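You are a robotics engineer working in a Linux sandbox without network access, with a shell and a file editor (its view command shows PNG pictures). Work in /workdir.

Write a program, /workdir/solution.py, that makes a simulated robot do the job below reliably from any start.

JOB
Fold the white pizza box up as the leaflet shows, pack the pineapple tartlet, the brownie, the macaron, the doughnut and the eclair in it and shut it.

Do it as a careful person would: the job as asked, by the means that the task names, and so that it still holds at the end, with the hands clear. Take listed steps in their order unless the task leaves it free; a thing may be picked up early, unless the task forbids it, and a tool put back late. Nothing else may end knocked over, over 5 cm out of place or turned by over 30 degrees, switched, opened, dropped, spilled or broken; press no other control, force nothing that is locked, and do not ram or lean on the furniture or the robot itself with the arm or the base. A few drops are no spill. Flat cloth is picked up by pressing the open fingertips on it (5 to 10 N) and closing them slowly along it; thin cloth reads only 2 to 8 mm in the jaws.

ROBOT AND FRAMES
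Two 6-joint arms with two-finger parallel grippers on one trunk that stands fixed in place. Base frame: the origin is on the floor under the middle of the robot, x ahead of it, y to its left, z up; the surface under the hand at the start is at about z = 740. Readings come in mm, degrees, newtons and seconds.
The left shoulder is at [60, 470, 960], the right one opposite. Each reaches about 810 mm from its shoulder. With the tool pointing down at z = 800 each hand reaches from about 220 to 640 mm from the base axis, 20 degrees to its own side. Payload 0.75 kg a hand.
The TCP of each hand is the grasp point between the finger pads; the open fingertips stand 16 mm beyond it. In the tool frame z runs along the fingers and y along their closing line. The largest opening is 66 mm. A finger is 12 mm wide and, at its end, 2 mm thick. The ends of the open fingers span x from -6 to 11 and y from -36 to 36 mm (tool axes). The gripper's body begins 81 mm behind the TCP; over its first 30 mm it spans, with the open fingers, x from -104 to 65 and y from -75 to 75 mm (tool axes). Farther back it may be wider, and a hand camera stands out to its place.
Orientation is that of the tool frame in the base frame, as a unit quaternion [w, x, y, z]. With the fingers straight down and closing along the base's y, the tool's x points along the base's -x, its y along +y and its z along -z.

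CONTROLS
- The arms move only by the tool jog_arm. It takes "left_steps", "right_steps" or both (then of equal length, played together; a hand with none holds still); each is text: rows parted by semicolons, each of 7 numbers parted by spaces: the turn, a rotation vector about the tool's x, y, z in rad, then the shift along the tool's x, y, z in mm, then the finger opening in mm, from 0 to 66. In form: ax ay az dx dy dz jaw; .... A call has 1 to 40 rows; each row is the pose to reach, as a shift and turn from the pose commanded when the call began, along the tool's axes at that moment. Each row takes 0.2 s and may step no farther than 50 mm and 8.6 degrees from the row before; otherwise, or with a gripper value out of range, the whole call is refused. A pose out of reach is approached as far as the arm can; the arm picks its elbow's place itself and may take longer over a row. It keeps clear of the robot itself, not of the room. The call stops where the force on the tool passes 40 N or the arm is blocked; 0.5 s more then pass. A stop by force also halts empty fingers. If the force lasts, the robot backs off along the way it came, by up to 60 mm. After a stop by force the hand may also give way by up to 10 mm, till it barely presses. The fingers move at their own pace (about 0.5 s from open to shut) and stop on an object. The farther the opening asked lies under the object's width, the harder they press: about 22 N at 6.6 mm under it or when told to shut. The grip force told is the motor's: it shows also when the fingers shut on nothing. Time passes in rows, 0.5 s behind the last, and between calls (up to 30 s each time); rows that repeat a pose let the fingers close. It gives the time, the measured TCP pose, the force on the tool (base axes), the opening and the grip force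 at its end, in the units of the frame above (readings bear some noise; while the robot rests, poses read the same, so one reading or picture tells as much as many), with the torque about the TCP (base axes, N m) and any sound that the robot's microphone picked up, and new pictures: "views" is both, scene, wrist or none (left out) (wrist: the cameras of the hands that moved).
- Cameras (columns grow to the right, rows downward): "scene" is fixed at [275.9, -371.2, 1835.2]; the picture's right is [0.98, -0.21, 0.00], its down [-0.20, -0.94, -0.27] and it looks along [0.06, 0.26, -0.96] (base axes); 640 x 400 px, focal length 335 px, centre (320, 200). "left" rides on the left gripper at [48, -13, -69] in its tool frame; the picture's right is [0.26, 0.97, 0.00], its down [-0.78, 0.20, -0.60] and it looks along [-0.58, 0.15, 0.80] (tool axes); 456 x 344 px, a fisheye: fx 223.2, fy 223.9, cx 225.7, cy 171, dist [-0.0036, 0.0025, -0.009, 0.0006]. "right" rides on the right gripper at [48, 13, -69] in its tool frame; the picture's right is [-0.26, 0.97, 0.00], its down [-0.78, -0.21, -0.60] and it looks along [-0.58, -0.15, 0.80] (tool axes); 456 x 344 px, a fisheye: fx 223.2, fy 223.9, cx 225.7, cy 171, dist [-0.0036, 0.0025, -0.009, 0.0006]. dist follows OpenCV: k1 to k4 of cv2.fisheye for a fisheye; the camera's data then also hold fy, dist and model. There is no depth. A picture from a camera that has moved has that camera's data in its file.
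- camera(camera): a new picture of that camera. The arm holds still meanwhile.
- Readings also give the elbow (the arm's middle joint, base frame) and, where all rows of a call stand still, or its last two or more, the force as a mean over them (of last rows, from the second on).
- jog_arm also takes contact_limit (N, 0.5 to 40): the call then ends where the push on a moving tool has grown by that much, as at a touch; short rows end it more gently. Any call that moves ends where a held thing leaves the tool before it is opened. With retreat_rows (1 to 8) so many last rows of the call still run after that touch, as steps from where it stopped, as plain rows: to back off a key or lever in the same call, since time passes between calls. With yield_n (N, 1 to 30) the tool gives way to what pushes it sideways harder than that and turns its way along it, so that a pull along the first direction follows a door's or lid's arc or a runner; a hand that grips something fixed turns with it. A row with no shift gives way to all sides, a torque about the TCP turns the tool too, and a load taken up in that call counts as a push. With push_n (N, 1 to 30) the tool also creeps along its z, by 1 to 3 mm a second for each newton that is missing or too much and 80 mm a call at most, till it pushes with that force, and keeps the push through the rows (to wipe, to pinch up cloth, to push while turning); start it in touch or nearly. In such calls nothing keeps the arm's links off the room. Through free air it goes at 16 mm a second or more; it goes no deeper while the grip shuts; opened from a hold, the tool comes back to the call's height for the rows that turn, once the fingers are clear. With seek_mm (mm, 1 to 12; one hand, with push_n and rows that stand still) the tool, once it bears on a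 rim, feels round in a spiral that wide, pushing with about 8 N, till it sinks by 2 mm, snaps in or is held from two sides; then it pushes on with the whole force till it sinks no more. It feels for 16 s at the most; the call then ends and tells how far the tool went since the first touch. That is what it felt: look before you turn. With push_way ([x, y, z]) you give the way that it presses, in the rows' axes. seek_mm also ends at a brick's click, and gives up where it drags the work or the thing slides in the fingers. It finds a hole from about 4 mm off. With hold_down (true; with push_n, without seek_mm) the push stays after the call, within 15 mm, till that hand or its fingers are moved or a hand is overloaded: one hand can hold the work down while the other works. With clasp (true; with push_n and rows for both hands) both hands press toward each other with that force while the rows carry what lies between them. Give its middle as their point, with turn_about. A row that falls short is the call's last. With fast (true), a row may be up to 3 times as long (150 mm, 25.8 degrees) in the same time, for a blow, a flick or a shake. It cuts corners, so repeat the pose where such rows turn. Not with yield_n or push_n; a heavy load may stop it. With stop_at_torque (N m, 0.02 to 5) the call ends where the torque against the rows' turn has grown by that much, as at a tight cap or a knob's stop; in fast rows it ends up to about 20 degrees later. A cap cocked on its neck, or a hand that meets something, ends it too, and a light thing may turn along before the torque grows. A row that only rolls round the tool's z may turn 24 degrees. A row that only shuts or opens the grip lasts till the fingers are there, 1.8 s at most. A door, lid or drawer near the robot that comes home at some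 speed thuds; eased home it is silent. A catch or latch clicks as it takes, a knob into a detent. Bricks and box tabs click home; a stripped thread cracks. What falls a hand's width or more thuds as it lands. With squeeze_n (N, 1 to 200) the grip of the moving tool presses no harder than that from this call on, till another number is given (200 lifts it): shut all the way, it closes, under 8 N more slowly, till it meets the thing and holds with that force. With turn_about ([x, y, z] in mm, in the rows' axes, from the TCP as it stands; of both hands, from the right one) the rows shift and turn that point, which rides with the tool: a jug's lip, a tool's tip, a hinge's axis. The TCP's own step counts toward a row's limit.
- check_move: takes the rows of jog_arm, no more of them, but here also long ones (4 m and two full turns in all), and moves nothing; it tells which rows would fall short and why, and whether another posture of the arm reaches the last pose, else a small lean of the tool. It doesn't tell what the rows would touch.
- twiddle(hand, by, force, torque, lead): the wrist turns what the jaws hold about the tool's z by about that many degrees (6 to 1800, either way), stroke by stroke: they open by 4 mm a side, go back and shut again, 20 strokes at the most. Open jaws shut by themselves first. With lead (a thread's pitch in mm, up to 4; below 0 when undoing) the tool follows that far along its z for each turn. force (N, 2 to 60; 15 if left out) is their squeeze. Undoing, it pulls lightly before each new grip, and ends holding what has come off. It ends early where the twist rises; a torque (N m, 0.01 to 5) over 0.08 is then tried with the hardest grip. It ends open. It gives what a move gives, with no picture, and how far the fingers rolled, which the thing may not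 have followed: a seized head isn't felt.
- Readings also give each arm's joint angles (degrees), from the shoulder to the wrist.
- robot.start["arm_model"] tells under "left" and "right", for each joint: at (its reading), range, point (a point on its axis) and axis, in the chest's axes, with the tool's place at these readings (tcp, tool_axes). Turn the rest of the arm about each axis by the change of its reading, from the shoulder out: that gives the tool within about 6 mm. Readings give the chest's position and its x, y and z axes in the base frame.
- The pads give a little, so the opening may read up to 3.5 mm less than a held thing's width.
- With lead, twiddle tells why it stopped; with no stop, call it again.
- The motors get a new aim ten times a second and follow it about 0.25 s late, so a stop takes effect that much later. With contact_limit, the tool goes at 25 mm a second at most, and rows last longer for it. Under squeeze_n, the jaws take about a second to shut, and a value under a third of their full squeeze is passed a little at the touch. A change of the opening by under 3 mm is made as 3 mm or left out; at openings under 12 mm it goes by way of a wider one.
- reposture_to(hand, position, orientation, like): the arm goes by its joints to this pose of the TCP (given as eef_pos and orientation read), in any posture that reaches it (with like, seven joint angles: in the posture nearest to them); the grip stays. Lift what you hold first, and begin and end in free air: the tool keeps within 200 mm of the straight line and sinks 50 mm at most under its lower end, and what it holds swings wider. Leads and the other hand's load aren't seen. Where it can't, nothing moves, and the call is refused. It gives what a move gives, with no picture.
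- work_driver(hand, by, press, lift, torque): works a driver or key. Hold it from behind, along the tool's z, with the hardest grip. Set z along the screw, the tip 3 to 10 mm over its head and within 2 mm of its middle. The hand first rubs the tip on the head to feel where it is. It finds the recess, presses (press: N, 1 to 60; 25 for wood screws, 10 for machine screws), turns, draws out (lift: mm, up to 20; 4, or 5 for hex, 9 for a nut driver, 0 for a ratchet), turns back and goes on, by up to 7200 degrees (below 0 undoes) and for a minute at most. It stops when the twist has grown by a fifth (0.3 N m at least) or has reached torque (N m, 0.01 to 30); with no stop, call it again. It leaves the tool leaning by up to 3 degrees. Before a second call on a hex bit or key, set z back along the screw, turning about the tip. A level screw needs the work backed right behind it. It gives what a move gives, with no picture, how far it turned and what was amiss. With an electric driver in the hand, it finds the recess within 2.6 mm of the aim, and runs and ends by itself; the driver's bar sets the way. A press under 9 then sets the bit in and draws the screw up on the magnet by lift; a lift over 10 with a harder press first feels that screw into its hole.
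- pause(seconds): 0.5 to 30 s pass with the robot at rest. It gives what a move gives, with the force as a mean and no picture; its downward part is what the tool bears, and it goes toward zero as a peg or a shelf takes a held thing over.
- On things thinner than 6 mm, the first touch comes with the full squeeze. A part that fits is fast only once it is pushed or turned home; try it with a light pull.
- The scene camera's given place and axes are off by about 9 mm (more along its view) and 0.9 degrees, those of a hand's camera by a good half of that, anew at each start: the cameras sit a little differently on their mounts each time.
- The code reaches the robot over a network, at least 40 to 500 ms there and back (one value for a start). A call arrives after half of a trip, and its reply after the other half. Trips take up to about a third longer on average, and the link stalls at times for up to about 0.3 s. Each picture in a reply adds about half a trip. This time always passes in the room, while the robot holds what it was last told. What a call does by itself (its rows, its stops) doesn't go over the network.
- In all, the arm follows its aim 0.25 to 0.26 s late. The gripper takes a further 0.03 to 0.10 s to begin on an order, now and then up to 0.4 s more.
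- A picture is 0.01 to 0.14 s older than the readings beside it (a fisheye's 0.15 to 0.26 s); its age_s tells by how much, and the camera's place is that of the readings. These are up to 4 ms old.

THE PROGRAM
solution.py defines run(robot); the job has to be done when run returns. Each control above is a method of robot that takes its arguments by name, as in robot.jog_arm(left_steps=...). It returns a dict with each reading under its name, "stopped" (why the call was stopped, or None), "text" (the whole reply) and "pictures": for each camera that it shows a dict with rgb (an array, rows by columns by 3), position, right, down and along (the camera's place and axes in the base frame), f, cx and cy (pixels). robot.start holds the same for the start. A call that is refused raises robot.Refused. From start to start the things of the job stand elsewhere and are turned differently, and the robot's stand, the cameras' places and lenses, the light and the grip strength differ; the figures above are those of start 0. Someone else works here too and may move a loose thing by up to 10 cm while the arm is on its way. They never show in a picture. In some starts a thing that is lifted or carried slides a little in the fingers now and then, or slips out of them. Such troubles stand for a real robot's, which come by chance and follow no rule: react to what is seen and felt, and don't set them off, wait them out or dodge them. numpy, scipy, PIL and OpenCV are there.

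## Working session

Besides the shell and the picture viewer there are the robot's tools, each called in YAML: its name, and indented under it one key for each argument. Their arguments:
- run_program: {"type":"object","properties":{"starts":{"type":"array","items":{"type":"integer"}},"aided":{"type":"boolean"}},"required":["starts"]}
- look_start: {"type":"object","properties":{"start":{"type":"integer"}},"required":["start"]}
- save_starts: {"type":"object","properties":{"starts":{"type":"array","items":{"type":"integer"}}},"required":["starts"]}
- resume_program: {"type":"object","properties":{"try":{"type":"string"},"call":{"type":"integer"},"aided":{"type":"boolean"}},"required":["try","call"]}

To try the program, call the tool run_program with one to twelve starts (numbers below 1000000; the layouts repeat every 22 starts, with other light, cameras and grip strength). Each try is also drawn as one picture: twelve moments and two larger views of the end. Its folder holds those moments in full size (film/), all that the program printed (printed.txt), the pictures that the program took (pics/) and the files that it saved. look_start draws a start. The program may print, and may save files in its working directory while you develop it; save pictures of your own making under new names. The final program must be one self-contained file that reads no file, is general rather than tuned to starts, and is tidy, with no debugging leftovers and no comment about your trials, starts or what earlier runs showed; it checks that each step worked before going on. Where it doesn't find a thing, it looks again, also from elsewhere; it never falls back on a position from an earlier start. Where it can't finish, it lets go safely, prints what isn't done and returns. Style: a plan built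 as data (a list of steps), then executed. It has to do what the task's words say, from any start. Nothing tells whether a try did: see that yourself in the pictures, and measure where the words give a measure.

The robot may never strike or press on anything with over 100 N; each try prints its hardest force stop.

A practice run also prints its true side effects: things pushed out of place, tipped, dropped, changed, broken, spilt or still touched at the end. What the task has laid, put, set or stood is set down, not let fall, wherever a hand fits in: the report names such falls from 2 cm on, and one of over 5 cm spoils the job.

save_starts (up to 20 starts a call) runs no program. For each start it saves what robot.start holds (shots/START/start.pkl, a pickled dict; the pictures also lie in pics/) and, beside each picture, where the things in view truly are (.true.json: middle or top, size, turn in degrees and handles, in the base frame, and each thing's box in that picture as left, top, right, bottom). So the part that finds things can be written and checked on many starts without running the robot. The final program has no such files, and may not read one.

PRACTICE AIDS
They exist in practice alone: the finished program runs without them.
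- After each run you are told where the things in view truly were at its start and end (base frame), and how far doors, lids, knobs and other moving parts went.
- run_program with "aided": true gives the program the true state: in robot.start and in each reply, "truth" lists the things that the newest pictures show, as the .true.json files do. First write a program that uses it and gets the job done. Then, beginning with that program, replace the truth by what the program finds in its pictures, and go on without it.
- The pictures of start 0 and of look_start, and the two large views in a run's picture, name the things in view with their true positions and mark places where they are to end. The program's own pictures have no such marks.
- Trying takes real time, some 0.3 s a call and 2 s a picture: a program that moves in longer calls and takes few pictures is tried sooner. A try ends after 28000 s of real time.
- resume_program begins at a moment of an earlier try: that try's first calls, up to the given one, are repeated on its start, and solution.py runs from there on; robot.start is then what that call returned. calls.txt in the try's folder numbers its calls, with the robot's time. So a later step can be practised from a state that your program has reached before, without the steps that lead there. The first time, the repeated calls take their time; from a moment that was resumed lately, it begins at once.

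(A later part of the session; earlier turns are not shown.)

resume_program:
  try: "068_start26"
  call: 212
  aided: true

```text
start 26: the program ran to its end; ended at 615 s after 70 calls; force stops 0; side effects: sweets box back is still touched; picture: runs/075_start26/film.png
truly, at the start (base frame, mm): white pizza box middle [383.0, -135.0, 741.0], turned 151.0 degrees; pineapple tartlet middle [483.0, 260.0, 756.0], turned 17.0 degrees; white pizza box inside top [382.0, -137.0, 743.0], turned 151.0 degrees; brownie middle [386.0, 230.0, 755.0], turned 29.0 degrees; macaron middle [465.0, 339.0, 756.0], turned 17.0 degrees; doughnut middle [434.0, 412.0, 754.0], turned 17.0 degrees; eclair middle [351.0, 348.0, 755.0], turned 25.0 degrees; white pizza box right front ear middle [336.0, 42.0, 741.0], turned to 0.0 degrees (shut 90.0, open 0.0); white pizza box front wall middle [447.0, -20.0, 741.0], turned to -0.0 degrees (shut 90.0, open 0.0); white pizza box right side middle [272.0, -73.0, 741.0], turned to 0.0 degrees (shut 90.0, open 0.0); white pizza box wall top middle [461.0, 5.0, 741.0], turned to -0.0 degrees (shut 90.0, open 0.0); white pizza box inner wall middle [475.0, 30.0, 741.0], turned to 0.0 degrees (shut 90.0, open 0.0); baking tray middle [413.0, 320.0, 746.0], turned 17.0 degrees; white pizza box left front ear middle [558.0, -82.0, 741.0], turned to -0.0 degrees (shut 90.0, open 0.0); white pizza box left side middle [494.0, -197.0, 741.0], turned to 0.0 degrees (shut 90.0, open 0.0); white pizza box right back ear middle [208.0, -189.0, 741.0], turned to 0.0 degrees (shut 90.0, open 0.0)
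truly, at the end (base frame, mm): white pizza box middle [420.0, 13.0, 741.0], turned 177.0 degrees; pineapple tartlet middle [483.0, 260.0, 756.0], turned 17.0 degrees; white pizza box inside top [420.0, 11.0, 743.0], turned 177.0 degrees; brownie middle [386.0, 230.0, 755.0], turned 29.0 degrees; macaron middle [465.0, 339.0, 756.0], turned 17.0 degrees; doughnut middle [434.0, 412.0, 754.0], turned 17.0 degrees; eclair middle [351.0, 348.0, 755.0], turned 25.0 degrees; white pizza box back wall middle [413.0, -119.0, 741.0], turned to 0.1 degrees (shut 90.0, open 0.0); white pizza box lid flap middle [399.0, -369.0, 742.0], turned to 1.8 degrees (shut 90.0, open 0.0); white pizza box left back ear middle [487.0, -94.0, 767.0], turned to 91.2 degrees (shut 90.0, open 0.0); white pizza box right back ear middle [342.0, -87.0, 766.0], turned to 89.0 degrees (shut 90.0, open 0.0); white pizza box lid middle [405.0, -246.0, 741.0], turned to -0.0 degrees (shut 90.0, open 0.0); white pizza box left side middle [521.0, 7.0, 767.0], turned to 89.7 degrees (shut 90.0, open 0.0); white pizza box right side middle [319.0, 18.0, 767.0], turned to 91.3 degrees (shut 90.0, open 0.0); white pizza box right lid wing middle [310.0, -244.0, 762.0], turned to 94.3 degrees (shut 90.0, open 0.0); white pizza box left lid wing middle [522.0, -256.0, 742.0], turned to 0.2 degrees (shut 90.0, open 0.0)
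truly, parts that move: white pizza box right front ear turns from 90 (shut) to 0 (open) degrees: 0 at the start, 0 to 0 on the way, 0 at the end; white pizza box front wall turns from 90 (shut) to 0 (open) degrees: -0 at the start, -0 to -0 on the way, -0 at the end; white pizza box right side turns from 90 (shut) to 0 (open) degrees: 0 at the start, 0 to 91.4 on the way, 91.3 at the end; white pizza box wall top turns from 90 (shut) to 0 (open) degrees: -0 at the start, -0 to -0 on the way, -0 at the end; white pizza box inner wall turns from 90 (shut) to 0 (open) degrees: 0 at the start, 0 to 98.3 on the way, 98.3 at the end; white pizza box left front ear turns from 90 (shut) to 0 (open) degrees: -0 at the start, -0 to -0 on the way, -0 at the end; white pizza box left side turns from 90 (shut) to 0 (open) degrees: 0 at the start, 0 to 89.8 on the way, 89.7 at the end; white pizza box right back ear turns from 90 (shut) to 0 (open) degrees: 0 at the start, 0 to 89.1 on the way, 89 at the end
end t615 cpu2 12 steps
```

```bash
cd /workdir && grep -E "TRY|RES|PRINT" runs/075_start26/log.txt
```

```text
TRY wingF squeeze 3 5 23 0 None
RES 1.7:-0.1/50.8/3 3.9:-0.2/50.6/3 6.0:-0.1/50.6/3 8.2:-0.0/50.6/3 9.3:0.9/50.6/3 0.2:6.9/36.1/1
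RES rest 0.3
TRY wingF squeeze 5 5 23 0 None
RES 2.2:-0.3/50.4/6 3.9:-0.3/50.4/6 6.5:-0.3/50.2/6 8.8:-0.3/50.2/6 10.8:-0.3/49.9/6 12.6:0.4/49.9/6 0.1:7.7/35.2/2
RES rest 0.1
TRY wingF squeeze 3 -4 23 0 None
RES 2.3:-0.1/46.4/6 4.3:-0.0/42.7/7 6.2:-0.2/40.3/9 7.8:0.0/40.0/3
RES rest 0.3
TRY wingF squeeze 3 5 23 1.2 None
RES 1.7:-0.2/47.5/2 4.0:-0.2/47.5/2 6.5:-0.3/47.3/4 8.2:-0.2/47.3/3 10.0:0.3/47.3/3 0.1:6.5/30.1/2
RES rest 0.1
TRY lip squeeze 3 8 18 0 None
RES 2.2:-0.2/46.0/3 4.4:-0.2/46.0/2 6.7:-0.3/45.8/2 8.7:-0.3/45.8/3 11.0:-0.2/45.5/2 13.0:-0.3/45.5/2 14.2:-0.3/45.5/4 15.1:-0.3/45.3/4 16.0:-0.3/45.3/3
RES rest 0.7
TRY lip squeeze 5 8 18 0 None
RES 2.6:-0.4/45.5/6 4.8:-0.5/45.5/7 6.7:-0.5/45.3/7 9.1:-0.5/45.3/6 11.2:-0.6/45.3/5 13.6:-0.6/45.1/5 14.5:-0.6/45.1/6 15.6:-0.6/45.1/6 16.6:-0.6/45.1/5
RES rest 1.8
```

```bash
cd /workdir; ls; wc -l core/*.py; cat inject.py | head -80
```

```text
build.py
build.sh
core
dev.py
dry.py
ed.py
hooks.py
inject.py
lab.py
lg.py
pics
plab.py
runs
shots
sk.sh
solution.py
src
start0
stk.sh
v
   76 core/a_geometry.py
   82 core/b_box.py
  214 core/c_vision.py
  110 core/d_world.py
  189 core/e_motion.py
  280 core/f_folding.py
  160 core/g_packing.py
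   65 core/h_plan.py
 1176 total
def stroke(s,rig,squeeze=9,pull=5,down=23,again=0,v=None):
    if v: s.station=(s.station[0],v); s.approach(rig)
    def pinning(lean,jaw,inward=0.,down=down,**more): return s.way(rig,-9,CARD+1.8*max(0,sin(lean)),lean,jaw,s.inner,inward,down,**more)
    arm,angle=rig.arms[s.side],0; span=9+s.height*cos(angle); wide=min(WIDEST,span+12)
    first=bearing([span,min(0,s.height*sin(angle)-CARD-.5)])
    leans=[-2,0,2,4,6,8,9,10,11]; log('TRY',s.name,'squeeze',squeeze,pull,down,again,v)
    arm.go(pinning(first,wide,down=0).up(5),pinning(first,wide,down=0,speed=25),pinning(first,span+4,down=5,rest=1),pinning(first,span+4,down=18))
    arm.go(pinning(first,span-1,4,pinch=True,rest=5),squeeze_n=squeeze)
    w=arm.width; out=[]
    if again: arm.go(pinning(first+1,w-1,pull,pinch=True,rest=4),pinning(first-again,w-1,pull,pinch=True,rest=1),pinning(first,w-1,pull,pinch=True))
    for lean in leans:
        arm.go(pinning(lean,w-1,pull,down,pinch=True)); a,b=(arm.way_at(arm.q,arm.width,k).at for k in (s.inner,-s.inner))
        th=D.truth.get(s.name); out.append(f"{th}:{b[2]-a[2]+2.8-43.8*sin(th):.1f}/{arm.width:.1f}/{rig.reply['right_finger_force']:.0f}")
        if arm.width<w-12: break
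    log('RES',*out)
    arm.go(pinning(lean,min(WIDEST,arm.width+20),down=14),pinning(lean*.6,wide,down=8),pinning(5,wide,down=0).up(4),s.over(rig),squeeze_n=200)
    rig.world.expect(2,**{s.name:0}); rig.world.loosen(5,1.5); rig.look(s.side); log('RES rest',D.truth[s.name])
def push_over(s,rig,top):
    s.approach(rig)
    for a in [(3,5,23),(5,5,23),(3,-4,23),(3,5,23,1.2)]: stroke(s,rig,*a)
    LIP.approach(rig)
    for a in [(3,8,18),(5,8,18)]: stroke(LIP,rig,*a)
    raise SystemExit
Flap.push_over=push_over
```

```bash
cd /workdir; cat core/f_folding.py
```

```text
'## Finding and placing the box'
VIEWPOINTS=[{'left':Way((342,90,850),aimed(-50,25),66),'right':Way((342,-360,850),aimed(40,10),66)},
            {'left':Way((442,60,830),aimed(-60,30,80),40),'right':Way((452,-270,830),aimed(60,25,-80),40)},
            {'left':Way((352,30,820),aimed(-40,10,-30),66),'right':Way((352,-290,820),aimed(50,5,20),66)}]
def find_box(rig):
    """Finds the flat blank, and learns the errors of both arms by looking at it from several places."""
    world,sightings,mounted=rig.world,0,set(); world.expect_pose([*WORK_MIDDLE,0],20,5)
    for arm in rig.arms.values(): arm.sync()
    for ways in (None,*VIEWPOINTS):
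        if ways: rig.move({side:[way.but(free=True,rest=2)] for side,way in ways.items()})
        shots=[rig.shot(side) for side in HANDS]
        mounted|={shot.camera for shot in shots if world.see_fingers(shot,rig.arms[shot.camera].width)}
        sightings+=bool(world.find(shots) if sightings else world.search(shots[not ways:]+[rig.shot('scene')],160,50))
    if sightings<3: raise Trouble('the box is not to be seen')
    if len(mounted)<2: raise Trouble('the fingers are not to be seen')
def slide_flat(rig):
    """Drags the blank to its place with the fingertips of both hands."""
    def pressing(side,pose,**more):
        point=rig.at(*spots[side],CARD,pose); out=point-SHOULDER[side]
        return Way(point,aimed(bearing(out),np.clip((length(out[:2])-470)/5,0,42)),14,**more)
    def dragging(side):
        pull=unit(pressing(side,rig.place).at-pressing(side,start).at)*5-8*UP
        return [pressing(side,start+(rig.place-start)*part,force=pull,speed=50) for part in np.linspace(.1,1,10)]
    spots={'left':(0,135 if rig.world.angles['front']<10 else 40),'right':(0,-200)}
    for side,arm in rig.arms.items():
        rig.release(arm); arm.travel(pressing(side,rig.world.pose).up(72,jaw=WIDEST))
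    rig.look(*HANDS); start=rig.world.pose.copy()
    rig.move({side:[pressing(side,start).up(20),pressing(side,start,speed=40),pressing(side,start,force=-8*UP,rest=1)] for side in HANDS})
    rig.world.expect_pose(rig.place,12,3); rig.move({side:dragging(side) for side in HANDS})
    rig.move({side:[arm.here,arm.here.up(72,jaw=WIDEST,rest=2)] for side,arm in rig.arms.items()})
ASTRIDE_FRONT=ry(-12)@aimed(-90,0,-90)
def slide_formed(rig):
    """Takes the box to its place by its front wall."""
    arm,grip=rig.left,(0,103.2,17); rig.park(rig.right); rig.release(arm)
    arm.travel(rig.way(grip,ASTRIDE_FRONT,WIDEST).up(70)); rig.look(*HANDS); way=rig.way(grip,ASTRIDE_FRONT,32)
    arm.go(way.up(50),way.but(speed=60)); arm.go(way.but(jaw=10,pinch=True,rest=4),squeeze_n=15)
    rig.world.expect_pose(rig.place,6,3); way=rig.way(grip,ASTRIDE_FRONT,32)
    arm.go(way.but(jaw=10,pinch=True,speed=70,rest=1)); arm.go(way.but(rest=2),way.up(50),way.up(70,jaw=WIDEST,rest=2),squeeze_n=200)
def bring_to(rig,place):
    """Sees to it that the box stands at the place."""
    rig.place=place
    for _ in range(4):
        if length(rig.world.pose[:2]-place[:2])<9 and abs(rig.world.pose[2]-place[2])<4: return
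        (slide_flat if place is FOLDING_PLACE else slide_formed)(rig)
        if not rig.world.find([rig.shot(side) for side in HANDS]): raise Trouble('the box is not to be seen')
    raise Trouble('the box does not come to its place')
def look_at_box(rig):
    """Takes both hands away and looks how the box stands."""
    if not rig.survey(): raise Trouble('the box is not to be seen')
def on_panel(rig,name,spot,**angles):
    """A point of a panel, in the box's frame, were the hinges at these angles."""
    R,shift=frames(rig.world.pose,{**rig.world.angles,**angles})[name]
    return rig.local(R@spot+shift)
def touching(rig,arm,name,angles,spot,R,jaw=0.,finger=0,off=0.,push=0.,force=(0,0,0),**more):
    """The waypoint that lays a fingertip on a spot of a panel's outer face, were the hinges at these angles."""
    axes,shift=frames(rig.world.pose,{**rig.world.angles,**angles})[name]; inward=axes[:,2]
    way=Way(axes@[*spot,0]+shift,rig.axes@R,jaw,finger,force+inward*push,**more)
    way.R=arm.eased(way.plus(-inward*(off+8))).R
    points=np.vstack([solid.points@A.T+at for solid,A,at in finger_solids(way,(finger,) if finger else (1,-1))])
    points=(points-shift)@axes; way.at-=inward*(CARD/2+off+points[outside(name,points)<1,2].max())
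    return way
'## Folding flaps that lie flat'
BASE_BY_LEFT=Hold('left',(0,84,CARD+1),aimed(-75,28,-90),15)
BASE_BY_RIGHT=Hold('right',(0,-42,CARD+1),aimed(90,23,90),19)
BACK_BY_LEFT=Hold('left',(0,-125,CARD+1),ry(-10)@aimed(-90,35,-90),18)
class Flap:
    """A flap, and how a hand works on it: at which station of its crease, and turned how.

    Lengths go outward from the crease and up from the table. most_lean is how far the hand can lean back there.
    """
    def __init__(s,name,side,station,heading,height,roll,tilt=0,most_lean=50):
        s.name,s.side,s.station,s.heading=name,side,station,heading
        s.height,s.roll,s.tilt,s.most_lean=height,roll,tilt,most_lean; s.inner=-np.sign(roll)
        s.pull,s.down=(8,18) if heading else (5,23)
    def way(s,rig,out,up,lean,jaw,finger,inward=0.,down=0.,**more):
        A=rig.axes@rz(s.heading)
        return Way(rig.at(*s.station,up)+A[:,0]*out,A@ry(-lean)@rx(s.tilt)@aimed(0,0,s.roll),jaw,finger,A@[-inward,0,-down],**more)
    def over(s,rig):
        angle=rig.world.angles[s.name]
        return s.way(rig,-8,CARD+max(25,10+s.height*sin(angle)),-3,WIDEST,s.inner,rest=2)
    def approach(s,rig):
        rig.arms[s.side].travel(s.over(rig)); rig.look(s.side)
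    def stroke(s,rig,effort=0):
        """Pins the card down with one fingertip, nips the edge with the other and leans back. Tells if it held.

        A flat flap rises by friction alone, so with effort (0 to 2) the hand pins and nips it harder.
        """
        def pinning(lean,jaw,inward=0.,down=s.down,**more): return s.way(rig,-9,CARD+1.8*max(0,sin(lean)),lean,jaw,s.inner,inward,down,**more)
        def leaning(leans): return [pinning(lean,arm.width-1,s.pull-effort,s.down+7*effort*min(1,(lean-first)/6),pinch=True) for lean in leans]
        arm,angle=rig.arms[s.side],max(0,rig.world.angles[s.name]); span=9+s.height*cos(angle); wide=min(WIDEST,span+12)
        first,last,effort=(bearing([span,-CARD-.5]),min(s.most_lean,31),effort) if angle<8 else (0,s.most_lean,0)
        arm.go(pinning(first,wide,down=0).up(5),pinning(first,wide,down=0,speed=25),pinning(first,span+4,down=5,rest=1),pinning(first,span+4,down=18))
        arm.go(pinning(first,span-1,4,pinch=True,rest=3),squeeze_n=9)
        rig.world.expect(12,**{s.name:max(angle,sprung(last+angle+6))}); rig.world.loosen(5,1.5)
        if arm.width>span-18:
            arm.go(*leaning(first+np.array([.4,.8,1.4,2.2,3.6,6])))
            arm.go(*leaning(np.linspace(first+6,last,12)),squeeze_n=9+4*effort)
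        else: last=5
        held=arm.width>span-12
        arm.go(pinning(last,min(WIDEST,arm.width+20),down=14),pinning(last*.6,wide,down=8),pinning(5,wide,down=0).up(4),s.over(rig),squeeze_n=200)
        return held
    def behind(s,rig,angle,push=0.,down=0.,off=0.,**more):
        """The outer finger behind the flap at this angle: its pad on the edge at first, later its tip on the face."""
        edge=np.array([s.height*cos(angle)+CARD/2*sin(angle),s.height*sin(angle)+CARD/2*(1-cos(angle))])
        slope=max(81.4,angle); deep=min(13,(edge[1]-1)/sin(slope)) if angle<90 else np.interp(angle,[165,175],[13,7])
        out,up=edge[0]-deep*cos(slope)+off,edge[1]-deep*sin(slope)+.8
        return s.way(rig,out,up,-3,45,-s.inner,push*sin(angle),down-push*cos(angle),**more)
    def push_over(s,rig,top):
        """Lifts the flap by strokes until a finger fits behind it, and pushes it over to the angle top."""
        arm,slips=rig.arms[s.side],0; s.approach(rig)
        for _ in range(7):
            if rig.world.angles[s.name]<28: slips+=not s.stroke(rig,min(slips,2)); rig.look(s.side)
        if rig.world.angles[s.name]<28: raise Trouble('the flap does not rise')
        start=min(rig.world.angles[s.name],95); rig.world.expect(25,**{s.name:65}); rig.world.loosen(3,1)
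        rising=[s.behind(rig,angle,min(3,(angle-start)*.3),speed=60) for angle in np.linspace(start,100,9)]
        sinking=[s.behind(rig,angle,3,speed=60) for angle in np.arange(115,top-5,15)]
        arm.go(s.behind(rig,start,off=9).up(25),s.behind(rig,start,off=9,speed=60),*rising,*sinking,s.behind(rig,top,3,6*(top>170),speed=40,rest=5))
def fold_wall(rig,flap):
    """Bends a side wall so far over, against its own ears, that it stays upright."""
    def resting(wall,ear): return {flap.name:wall,'frontEar'+flap.name[-1]:ear,'backEar'+flap.name[-1]:ear}
    arm,world=rig.arms[flap.side],rig.world; bring_to(rig,FOLDING_PLACE); rig.hold(BASE_BY_LEFT); flap.push_over(rig,138)
    world.expect(14,**resting(80,-25))
    for force in (0,13,18,22,22,22,24,24):
        if force: arm.go(flap.behind(rig,bent+1,force*.5,force*.55,rest=8))
        u,_,z=rig.local(arm.here.at); bent=bearing([abs(u)-HALF_WIDTH,z-CARD/2])+1.5
        if bent>157: break
    inside=flap.way(rig,flap.height*.28,flap.height*.72,-3,45,flap.inner,speed=60)
    clear=flap.way(rig,-6,flap.height*.75,-3,45,flap.inner)
    arm.go(*[flap.behind(rig,angle) for angle in np.linspace(bent,85,6)],inside,clear,clear.up(40,jaw=WIDEST,rest=2))
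    world.expect(6,**resting(82,-37)); rig.look(*HANDS,otherwise=[resting(68,-8)])
    if world.angles[flap.name]<76: raise Trouble('the wall springs back too far')
def fold_lid_flap(rig,flap,top):
    """Bends a wing or the lip of the lid over to the angle top, from which it springs back to where it is wanted."""
    bring_to(rig,PACKING_PLACE); rig.hold(BACK_BY_LEFT); flap.push_over(rig,top); rest=sprung(top-3)
    clear=flap.behind(rig,rest-8,off=3)
    rig.arms[flap.side].go(*[flap.behind(rig,angle) for angle in np.linspace(top,rest,5)[1:]],clear,clear.up(40,rest=2))
    rig.world.expect(5,**{flap.name:rest}); rig.look(flap.side,otherwise=[{flap.name:35}])
'## Folding the ears and the front wall'
class Corner:
    """A corner of the box, and the hand that works astride of its side wall and ear, tilted along the wall."""
    def __init__(s,ear,tilt=28):
        s.ear,s.wall,s.tilt=ear,PANELS[ear].parent,tilt; s.across,s.along=np.sign(PANELS[ear].pivot[:2]).astype(int)
        s.side,s.hold=('left',BASE_BY_RIGHT) if s.along>0 else ('right',BASE_BY_LEFT); s.outer=s.across*s.along
    def axes(s,inward=0.): return ry(-s.across*inward)@aimed(-s.along*90,s.tilt)
def lean_wall(rig,corner,goal):
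    """Pushes a side wall to the angle goal. Within the play of its crease, from 83 to 93 degrees, it stays so."""
    def astride(angle,face=0,**more):
        u=corner.across*(HALF_WIDTH+38*cos(angle)+face*CARD/2)
        return rig.way((u,corner.along*50,CARD/2+38*sin(angle)),corner.axes(),40,face*corner.outer,**more)
    arm,start,rest=rig.arms[corner.side],rig.world.angles[corner.wall],np.clip(goal,83,92)
    bring_to(rig,FOLDING_PLACE); rig.hold(corner.hold); arm.travel(astride(start).up(38))
    arm.go(astride(start),astride(goal,np.sign(goal-rest),speed=50,rest=2),astride(rest),astride(rest).up(45,rest=2))
    rig.world.expect(3,**{corner.wall:rest}); rig.look(arm.side)
def fold_ear(rig,corner):
    """Pushes an ear round with one finger, low down and far out, so that its wall does not lean in and jam it."""
    def behind(angle,**more):
        height,reach=np.interp(angle,[-30,10,60,130],[20,13,12,20]),np.interp(angle,[60,130],[46,42])
        spot=(corner.across*(HALF_WIDTH+height),corner.along*(103.3+reach))
        angles={corner.ear:angle,corner.wall:upright+np.interp(angle,[100,150],[0,-3])}
        R=corner.axes(np.interp(angle,[-30,0,60,130],[1,-4,-4,18]))
        return touching(rig,arm,corner.ear,angles,spot,R,np.interp(angle,[60,120],[60,14]),corner.outer,**more)
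    arm,world,top=rig.arms[corner.side],rig.world,168.
    if world.angles[corner.wall]>88 and world.angles[corner.ear]<45: lean_wall(rig,corner,68)
    bring_to(rig,FOLDING_PLACE); rig.hold(corner.hold); upright=np.clip(world.angles[corner.wall],80,92)
    arm.travel(behind(min(world.angles[corner.ear],88),off=12).up(60,rest=2)); rig.look(arm.side)
    start,rest=min(world.angles[corner.ear],88),sprung(top)-3; first=behind(start,off=12,speed=80)
    pushing=[behind(angle,push=1.5,speed=60) for angle in np.linspace(start,top,13)]
    leaving=[behind(angle,off=off) for angle,off in zip(np.linspace(top,rest,5)[1:],(0,2,5,10))]
    world.expect(35,**{corner.ear:40}); world.expect(5,**{corner.wall:upright})
    arm.go(first.up(50),first,*pushing,pushing[-1].but(rest=4)); arm.go(*leaving,leaving[-1].up(60,jaw=50,rest=2))
    world.expect(5,**{corner.ear:90}); rig.look(arm.side,otherwise=[{corner.ear:angle} for angle in (-40,10,55)])
INNER_WALL=Flap('inner','left',(22,INNER_CREASE),90,48.7,90,-14,30)
def raise_front(rig):
    """Lifts the edge of the inner wall, gets a finger under it and takes the whole front up by it."""
    def under(angle,curl=1.,**more):
        angles=dict(front=angle,top=min(9,.6*angle)*curl,inner=lifted+min(22-lifted,angle)*curl)
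        spot=(0,INNER_END-np.interp(angle,[0,8,28],[2.6,4.6,22]))
        return touching(rig,arm,'inner',angles,spot,aimed(-90,35,-90),34,1,**more)
    arm,world,lifted=rig.left,rig.world,5.5; bring_to(rig,FOLDING_PLACE); rig.hold(BASE_BY_RIGHT); INNER_WALL.approach(rig)
    if not any(INNER_WALL.stroke(rig,effort) for effort in (0,0,1,2)): raise Trouble('the edge of the inner wall slips away')
    world.expect(2,inner=lifted,top=1); rig.look('left')
    arm.go(*arm.route(under(0,off=3).back(22)),under(0,off=3,force=-1.5*UP,speed=40)); world.expect(20,front=30)
    arm.go(*[under(angle,push=1,speed=60) for angle in np.linspace(0,88,17)])
    arm.go(under(75,.7),under(60,.4,off=2),under(45,0,off=5),under(42,0,off=5).back(40,rest=2))
    world.expect(5,front=42); world.expect(3,top=2,inner=8); rig.look('left',otherwise=[dict(front=0)])
def roll_front(rig):
    """Stands the front wall up between the fingers and rolls the inner wall over the ears."""
    def astride(front,roll,off,push=0.,**more):
        angles=dict(front=front,top=roll/2,inner=roll/2); height=np.interp(roll,[60,90,135],[35,30,25])
        span=on_panel(rig,'inner',(0,199,-CARD/2),**angles)-on_panel(rig,'front',(0,HALF_DEPTH+height,-CARD/2-off),**angles)
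        R=ry(-np.interp(roll,[90,150],[0,12]))@aimed(-90,np.clip(bearing([-span[1],span[2]]),6,50),-90)
        return touching(rig,arm,'inner',angles,(0,199),R,min(52,length(span)-2),-1,push=push,**{'speed':40,**more})
    arm,world=rig.left,rig.world; front,roll=world.angles['front'],world.angles['top']+world.angles['inner']
    path=[(55,20,8),(70,28,8),(85,36,8),(88,60,5,1),(88,80,4,2),(88,100,3,4),(89,120,2,6),(89,140,1,6)]
    ready=astride(front,roll,10); world.expect(15,front=60,top=25,inner=25)
    arm.go(*arm.route(ready.plus(rig.axes@[0,45,30])),ready.plus(rig.axes@[0,25,0]),ready.but(speed=60))
    arm.go(*[astride(max(front,a),max(roll,b),*rest) for a,b,*rest in path])
TUCKED,SPRUNG_OUT=dict(front=90,top=87,inner=92),dict(front=51,top=55,inner=55)
def tuck_front(rig):
    """Rolls the inner wall down and rocks it in a pinch: up to ease its tabs over the base, down to push them home."""
    def outer(v,z,jaw,tilt,**more): return rig.way((0,v,z),ry(-12)@aimed(-90,tilt,-90),jaw,1,**more)
    arm,world=rig.left,rig.world; bring_to(rig,FOLDING_PLACE); rig.hold(BASE_BY_RIGHT)
    if world.angles['top']+world.angles['inner']<140: roll_front(rig)
    else: arm.go(*arm.route(outer(114,60,44,3)))
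    world.expect(4,**SPRUNG_OUT); world.otherwise=[TUCKED,dict(front=55,top=35,inner=35)]
    arm.go(outer(111,23,40,3,speed=40),outer(111,12,44,4,force=-2*UP,speed=40,rest=1))
    arm.go(*[outer(109,12,jaw,tilt,force=-2*UP,rest=1) for jaw,tilt in ((32,4),(22,0),(17,-5))])
    for _ in range(8):
        if rig.clicks<2: arm.go(*[outer(108.5,12,10,tilt,pinch=True,rest=2) for tilt in (-6,7,-6)],outer(110,12,20,-6,rest=1))
    clear=outer(118,17,30,0); arm.go(clear,clear.up(55))
    if rig.clicks>=2:
        world.expect(2,**TUCKED); world.otherwise=[]; seat=rig.way((0,101.5,RIM),aimed(-90,10,-90))
        arm.go(seat.up(15),seat.but(speed=40),seat.but(force=-14*UP,rest=1),seat,seat.up(20))
    rig.park(arm); rig.look(*HANDS)
    if rig.clicks<2: raise Trouble('the tabs have not clicked home')
    world.expect(1,**{name:91 for name in HINGES if name.startswith(('side','frontEar'))})
'## The lid'
MIDDLE_BY_LEFT=Hold('left',(0,35,CARD+1),aimed(-90,15,-90),18)
RIM_BY_LEFT=Hold('left',(0,103,RIM),aimed(-90,22,-90),15)
def lift_lid(rig):
    """Swings the lid up by a wing, so far that it stays off the table."""
    def on_wing(back,lid,jaw=3,pinch=True,**more):
        point=on_panel(rig,'wingN',(-LID_HALF_WIDTH-26,-290,0),back=back,lid=lid,wingN=101)
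        return rig.way(point,rx(-.43*(back+lid))@ry(8-back/10)@aimed(180,0,-90),jaw,pinch=pinch,**more)
    arm,world=rig.right,rig.world; bring_to(rig,PACKING_PLACE); rig.hold(MIDDLE_BY_LEFT); start=max(0,world.angles['back'])
    arm.travel(on_wing(start,0,WIDEST,False).up(45,rest=2)); rig.look('right')
    arm.go(on_wing(start,0,46,False,speed=50)); arm.go(on_wing(start,0,rest=6),squeeze_n=12); world.expect(7,back=8)
    if arm.width<.5: raise Trouble('the wing is not between the fingers')
    arm.go(*[on_wing(back,back*.2) for back in np.linspace(start+5,67,8)],slips=0)
    arm.go(*[on_wing(back,back*.1) for back in (50,35,20)],slips=0); clear=on_wing(20,0,40,False,rest=2)
    arm.go(clear,clear.back(50,rest=2),squeeze_n=200); world.expect(5,back=14); world.expect(3,lid=0)
    rig.park(arm); rig.look(*HANDS,otherwise=[dict(back=0)])
def behind_lid(rig,back,lid,near=False,**more):
    """The right fingertips on the lid's outside: the nearer to its hinge, the farther it has come."""
    spot=(0,LID_END+(178 if near else np.interp(back+lid,[5,30,45,105,155],[5,12,14,60,130])))
    return touching(rig,rig.right,'lid',dict(back=back,lid=lid),spot,aimed(90,60 if near else 48,90),**more)
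def push_lid(rig,path,near=False):
    """Gets behind the lid with the right hand, and pushes it through those angles of the path that lie ahead."""
    back,lid=rig.world.angles['back'],rig.world.angles['lid']; ready=behind_lid(rig,back,lid,near,off=min(9,back/3))
    rig.right.go(*rig.right.route(ready.plus(rig.axes@[0,-55,10])),ready.but(speed=50))
    rig.world.expect(15,back=max(back,35)); rig.world.expect(4+path[-1][1]/3,lid=max(lid,path[-1][1]/2))
    rig.right.go(ready,*[behind_lid(rig,max(a,back),max(b,lid),near) for a,b in path if a>back+3 or b>lid+3])
BACK_WALL_UP=((20,2),(35,4),(45,6),(60,8),(75,11),(91,15))
def raise_back(rig):
    """Pushes the back wall upright by the lid, and lets both down to where they rest."""
    bring_to(rig,PACKING_PLACE); rig.hold(MIDDLE_BY_LEFT); push_lid(rig,BACK_WALL_UP); clear=behind_lid(rig,22,2,off=6)
    rig.right.go(*[behind_lid(rig,back,4) for back in (75,60,45,33)],clear,clear.plus(rig.axes@[0,-55,10]))
    rig.world.expect(4,back=24); rig.world.expect(3,lid=4); rig.park(rig.right); rig.look(*HANDS,otherwise=[dict(back=10,lid=0)])
def astride_lip(rig,lid,lip,back=87,push=0.,**more):
    """One fingertip on the lid and the other on its lip."""
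    spots=(('lid',28),('lip',np.interp(lid,[82,87],[-21,-12])))
    upper,lower=(on_panel(rig,name,(0,LID_END+v,-CARD/2),back=back,lid=lid,lip=lip) for name,v in spots); span=upper-lower
    return rig.way(upper,aimed(-90,bearing([-span[1],span[2]]),-90),length(span),-1,rig.axes@[0,-push,0],**more)
LID_RESTS=[dict(back=back,lid=lid,lip=lip) for back,lid,lip in ((24,4,70),(35,17,70),(47,31,70),(37,48,65),(52,52,65),(52,52,40),(70,58,65),(84,66,70),(86,82,88),(89,92,87))]
def swing_lid_over(rig):
    """The right hand brings the lid over the box. A lid that is bent already is pushed near its hinge at first."""
    left,lid,front=rig.left,rig.world.angles['lid'],rig.way((0,111.5,35),aimed(-90,50,-90),speed=40)
    if lid<35: rig.hold(RIM_BY_LEFT)
    else: left.travel(front.plus(rig.axes@[0,45,20],speed=120)); left.go(front)
    rig.world.otherwise=LID_RESTS; push_lid(rig,BACK_WALL_UP+((92,25),(92,35)),lid>=35)
    if lid>=35: rig.right.go(behind_lid(rig,91,lid+4,speed=50))
    rig.release(left); left.go(left.way.plus(rig.axes@[0,25,15]),rig.way((0,170,150),aimed(-90,20,-90),45))
    rig.right.go(*[behind_lid(rig,91,max(lid+4,angle),speed=60) for angle in (45,55,62)])
    if length(rig.right.here.at-rig.right.way.at)>20: raise Trouble('the lid is caught on a wall')
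    return max(lid+4,62)
def shut_lid(rig):
    """The left hand takes the lid over and tucks its lip in, while the right one keeps the box from sliding back."""
    left,right,world=rig.left,rig.right,rig.world
    if world.angles['back']+world.angles['lid']<115: bring_to(rig,PACKING_PLACE)
    lip=min(world.angles['lip']-18,66); lid=min(swing_lid_over(rig),80)
    ready=astride_lip(rig,lid-2,lip,90); stop=rig.way((0,-111.5,38),aimed(90,48,90),speed=30,rest=2)
    left.go(ready.plus(rig.axes@[0,25,35]),ready.up(10),ready.but(speed=50),astride_lip(rig,max(lid,68),lip,speed=50))
    right.go(right.way.back(14),stop.plus(rig.axes@[0,-10,70],speed=120),stop.plus(rig.axes@[0,-22,10],speed=120),stop)
    path=((68,70,0),(69,95,2),(70,112,3),(72,124,3),(78,124,3),(82,124,3),(85,114,3),(87,104,2))
    left.go(*[astride_lip(rig,max(lid,a),b,push=push,speed=40) for a,b,push in path])
    opened=left.way.but(jaw=46,force=(0,0,0),R=rig.axes@aimed(-90,10,-90)); pressing=rig.way((0,68,RIM),aimed(-90,3,-90),46,-1,speed=40)
    left.go(opened,pressing,pressing.but(force=-6*UP,rest=3))
    left.go(pressing,pressing.up(30),pressing.plus(rig.axes@[0,60,110],speed=120)); right.go(stop.plus(rig.axes@[0,-40,0],speed=120))
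    world.expect(2,**LID_RESTS[-1])
    look_at_box(rig)
```

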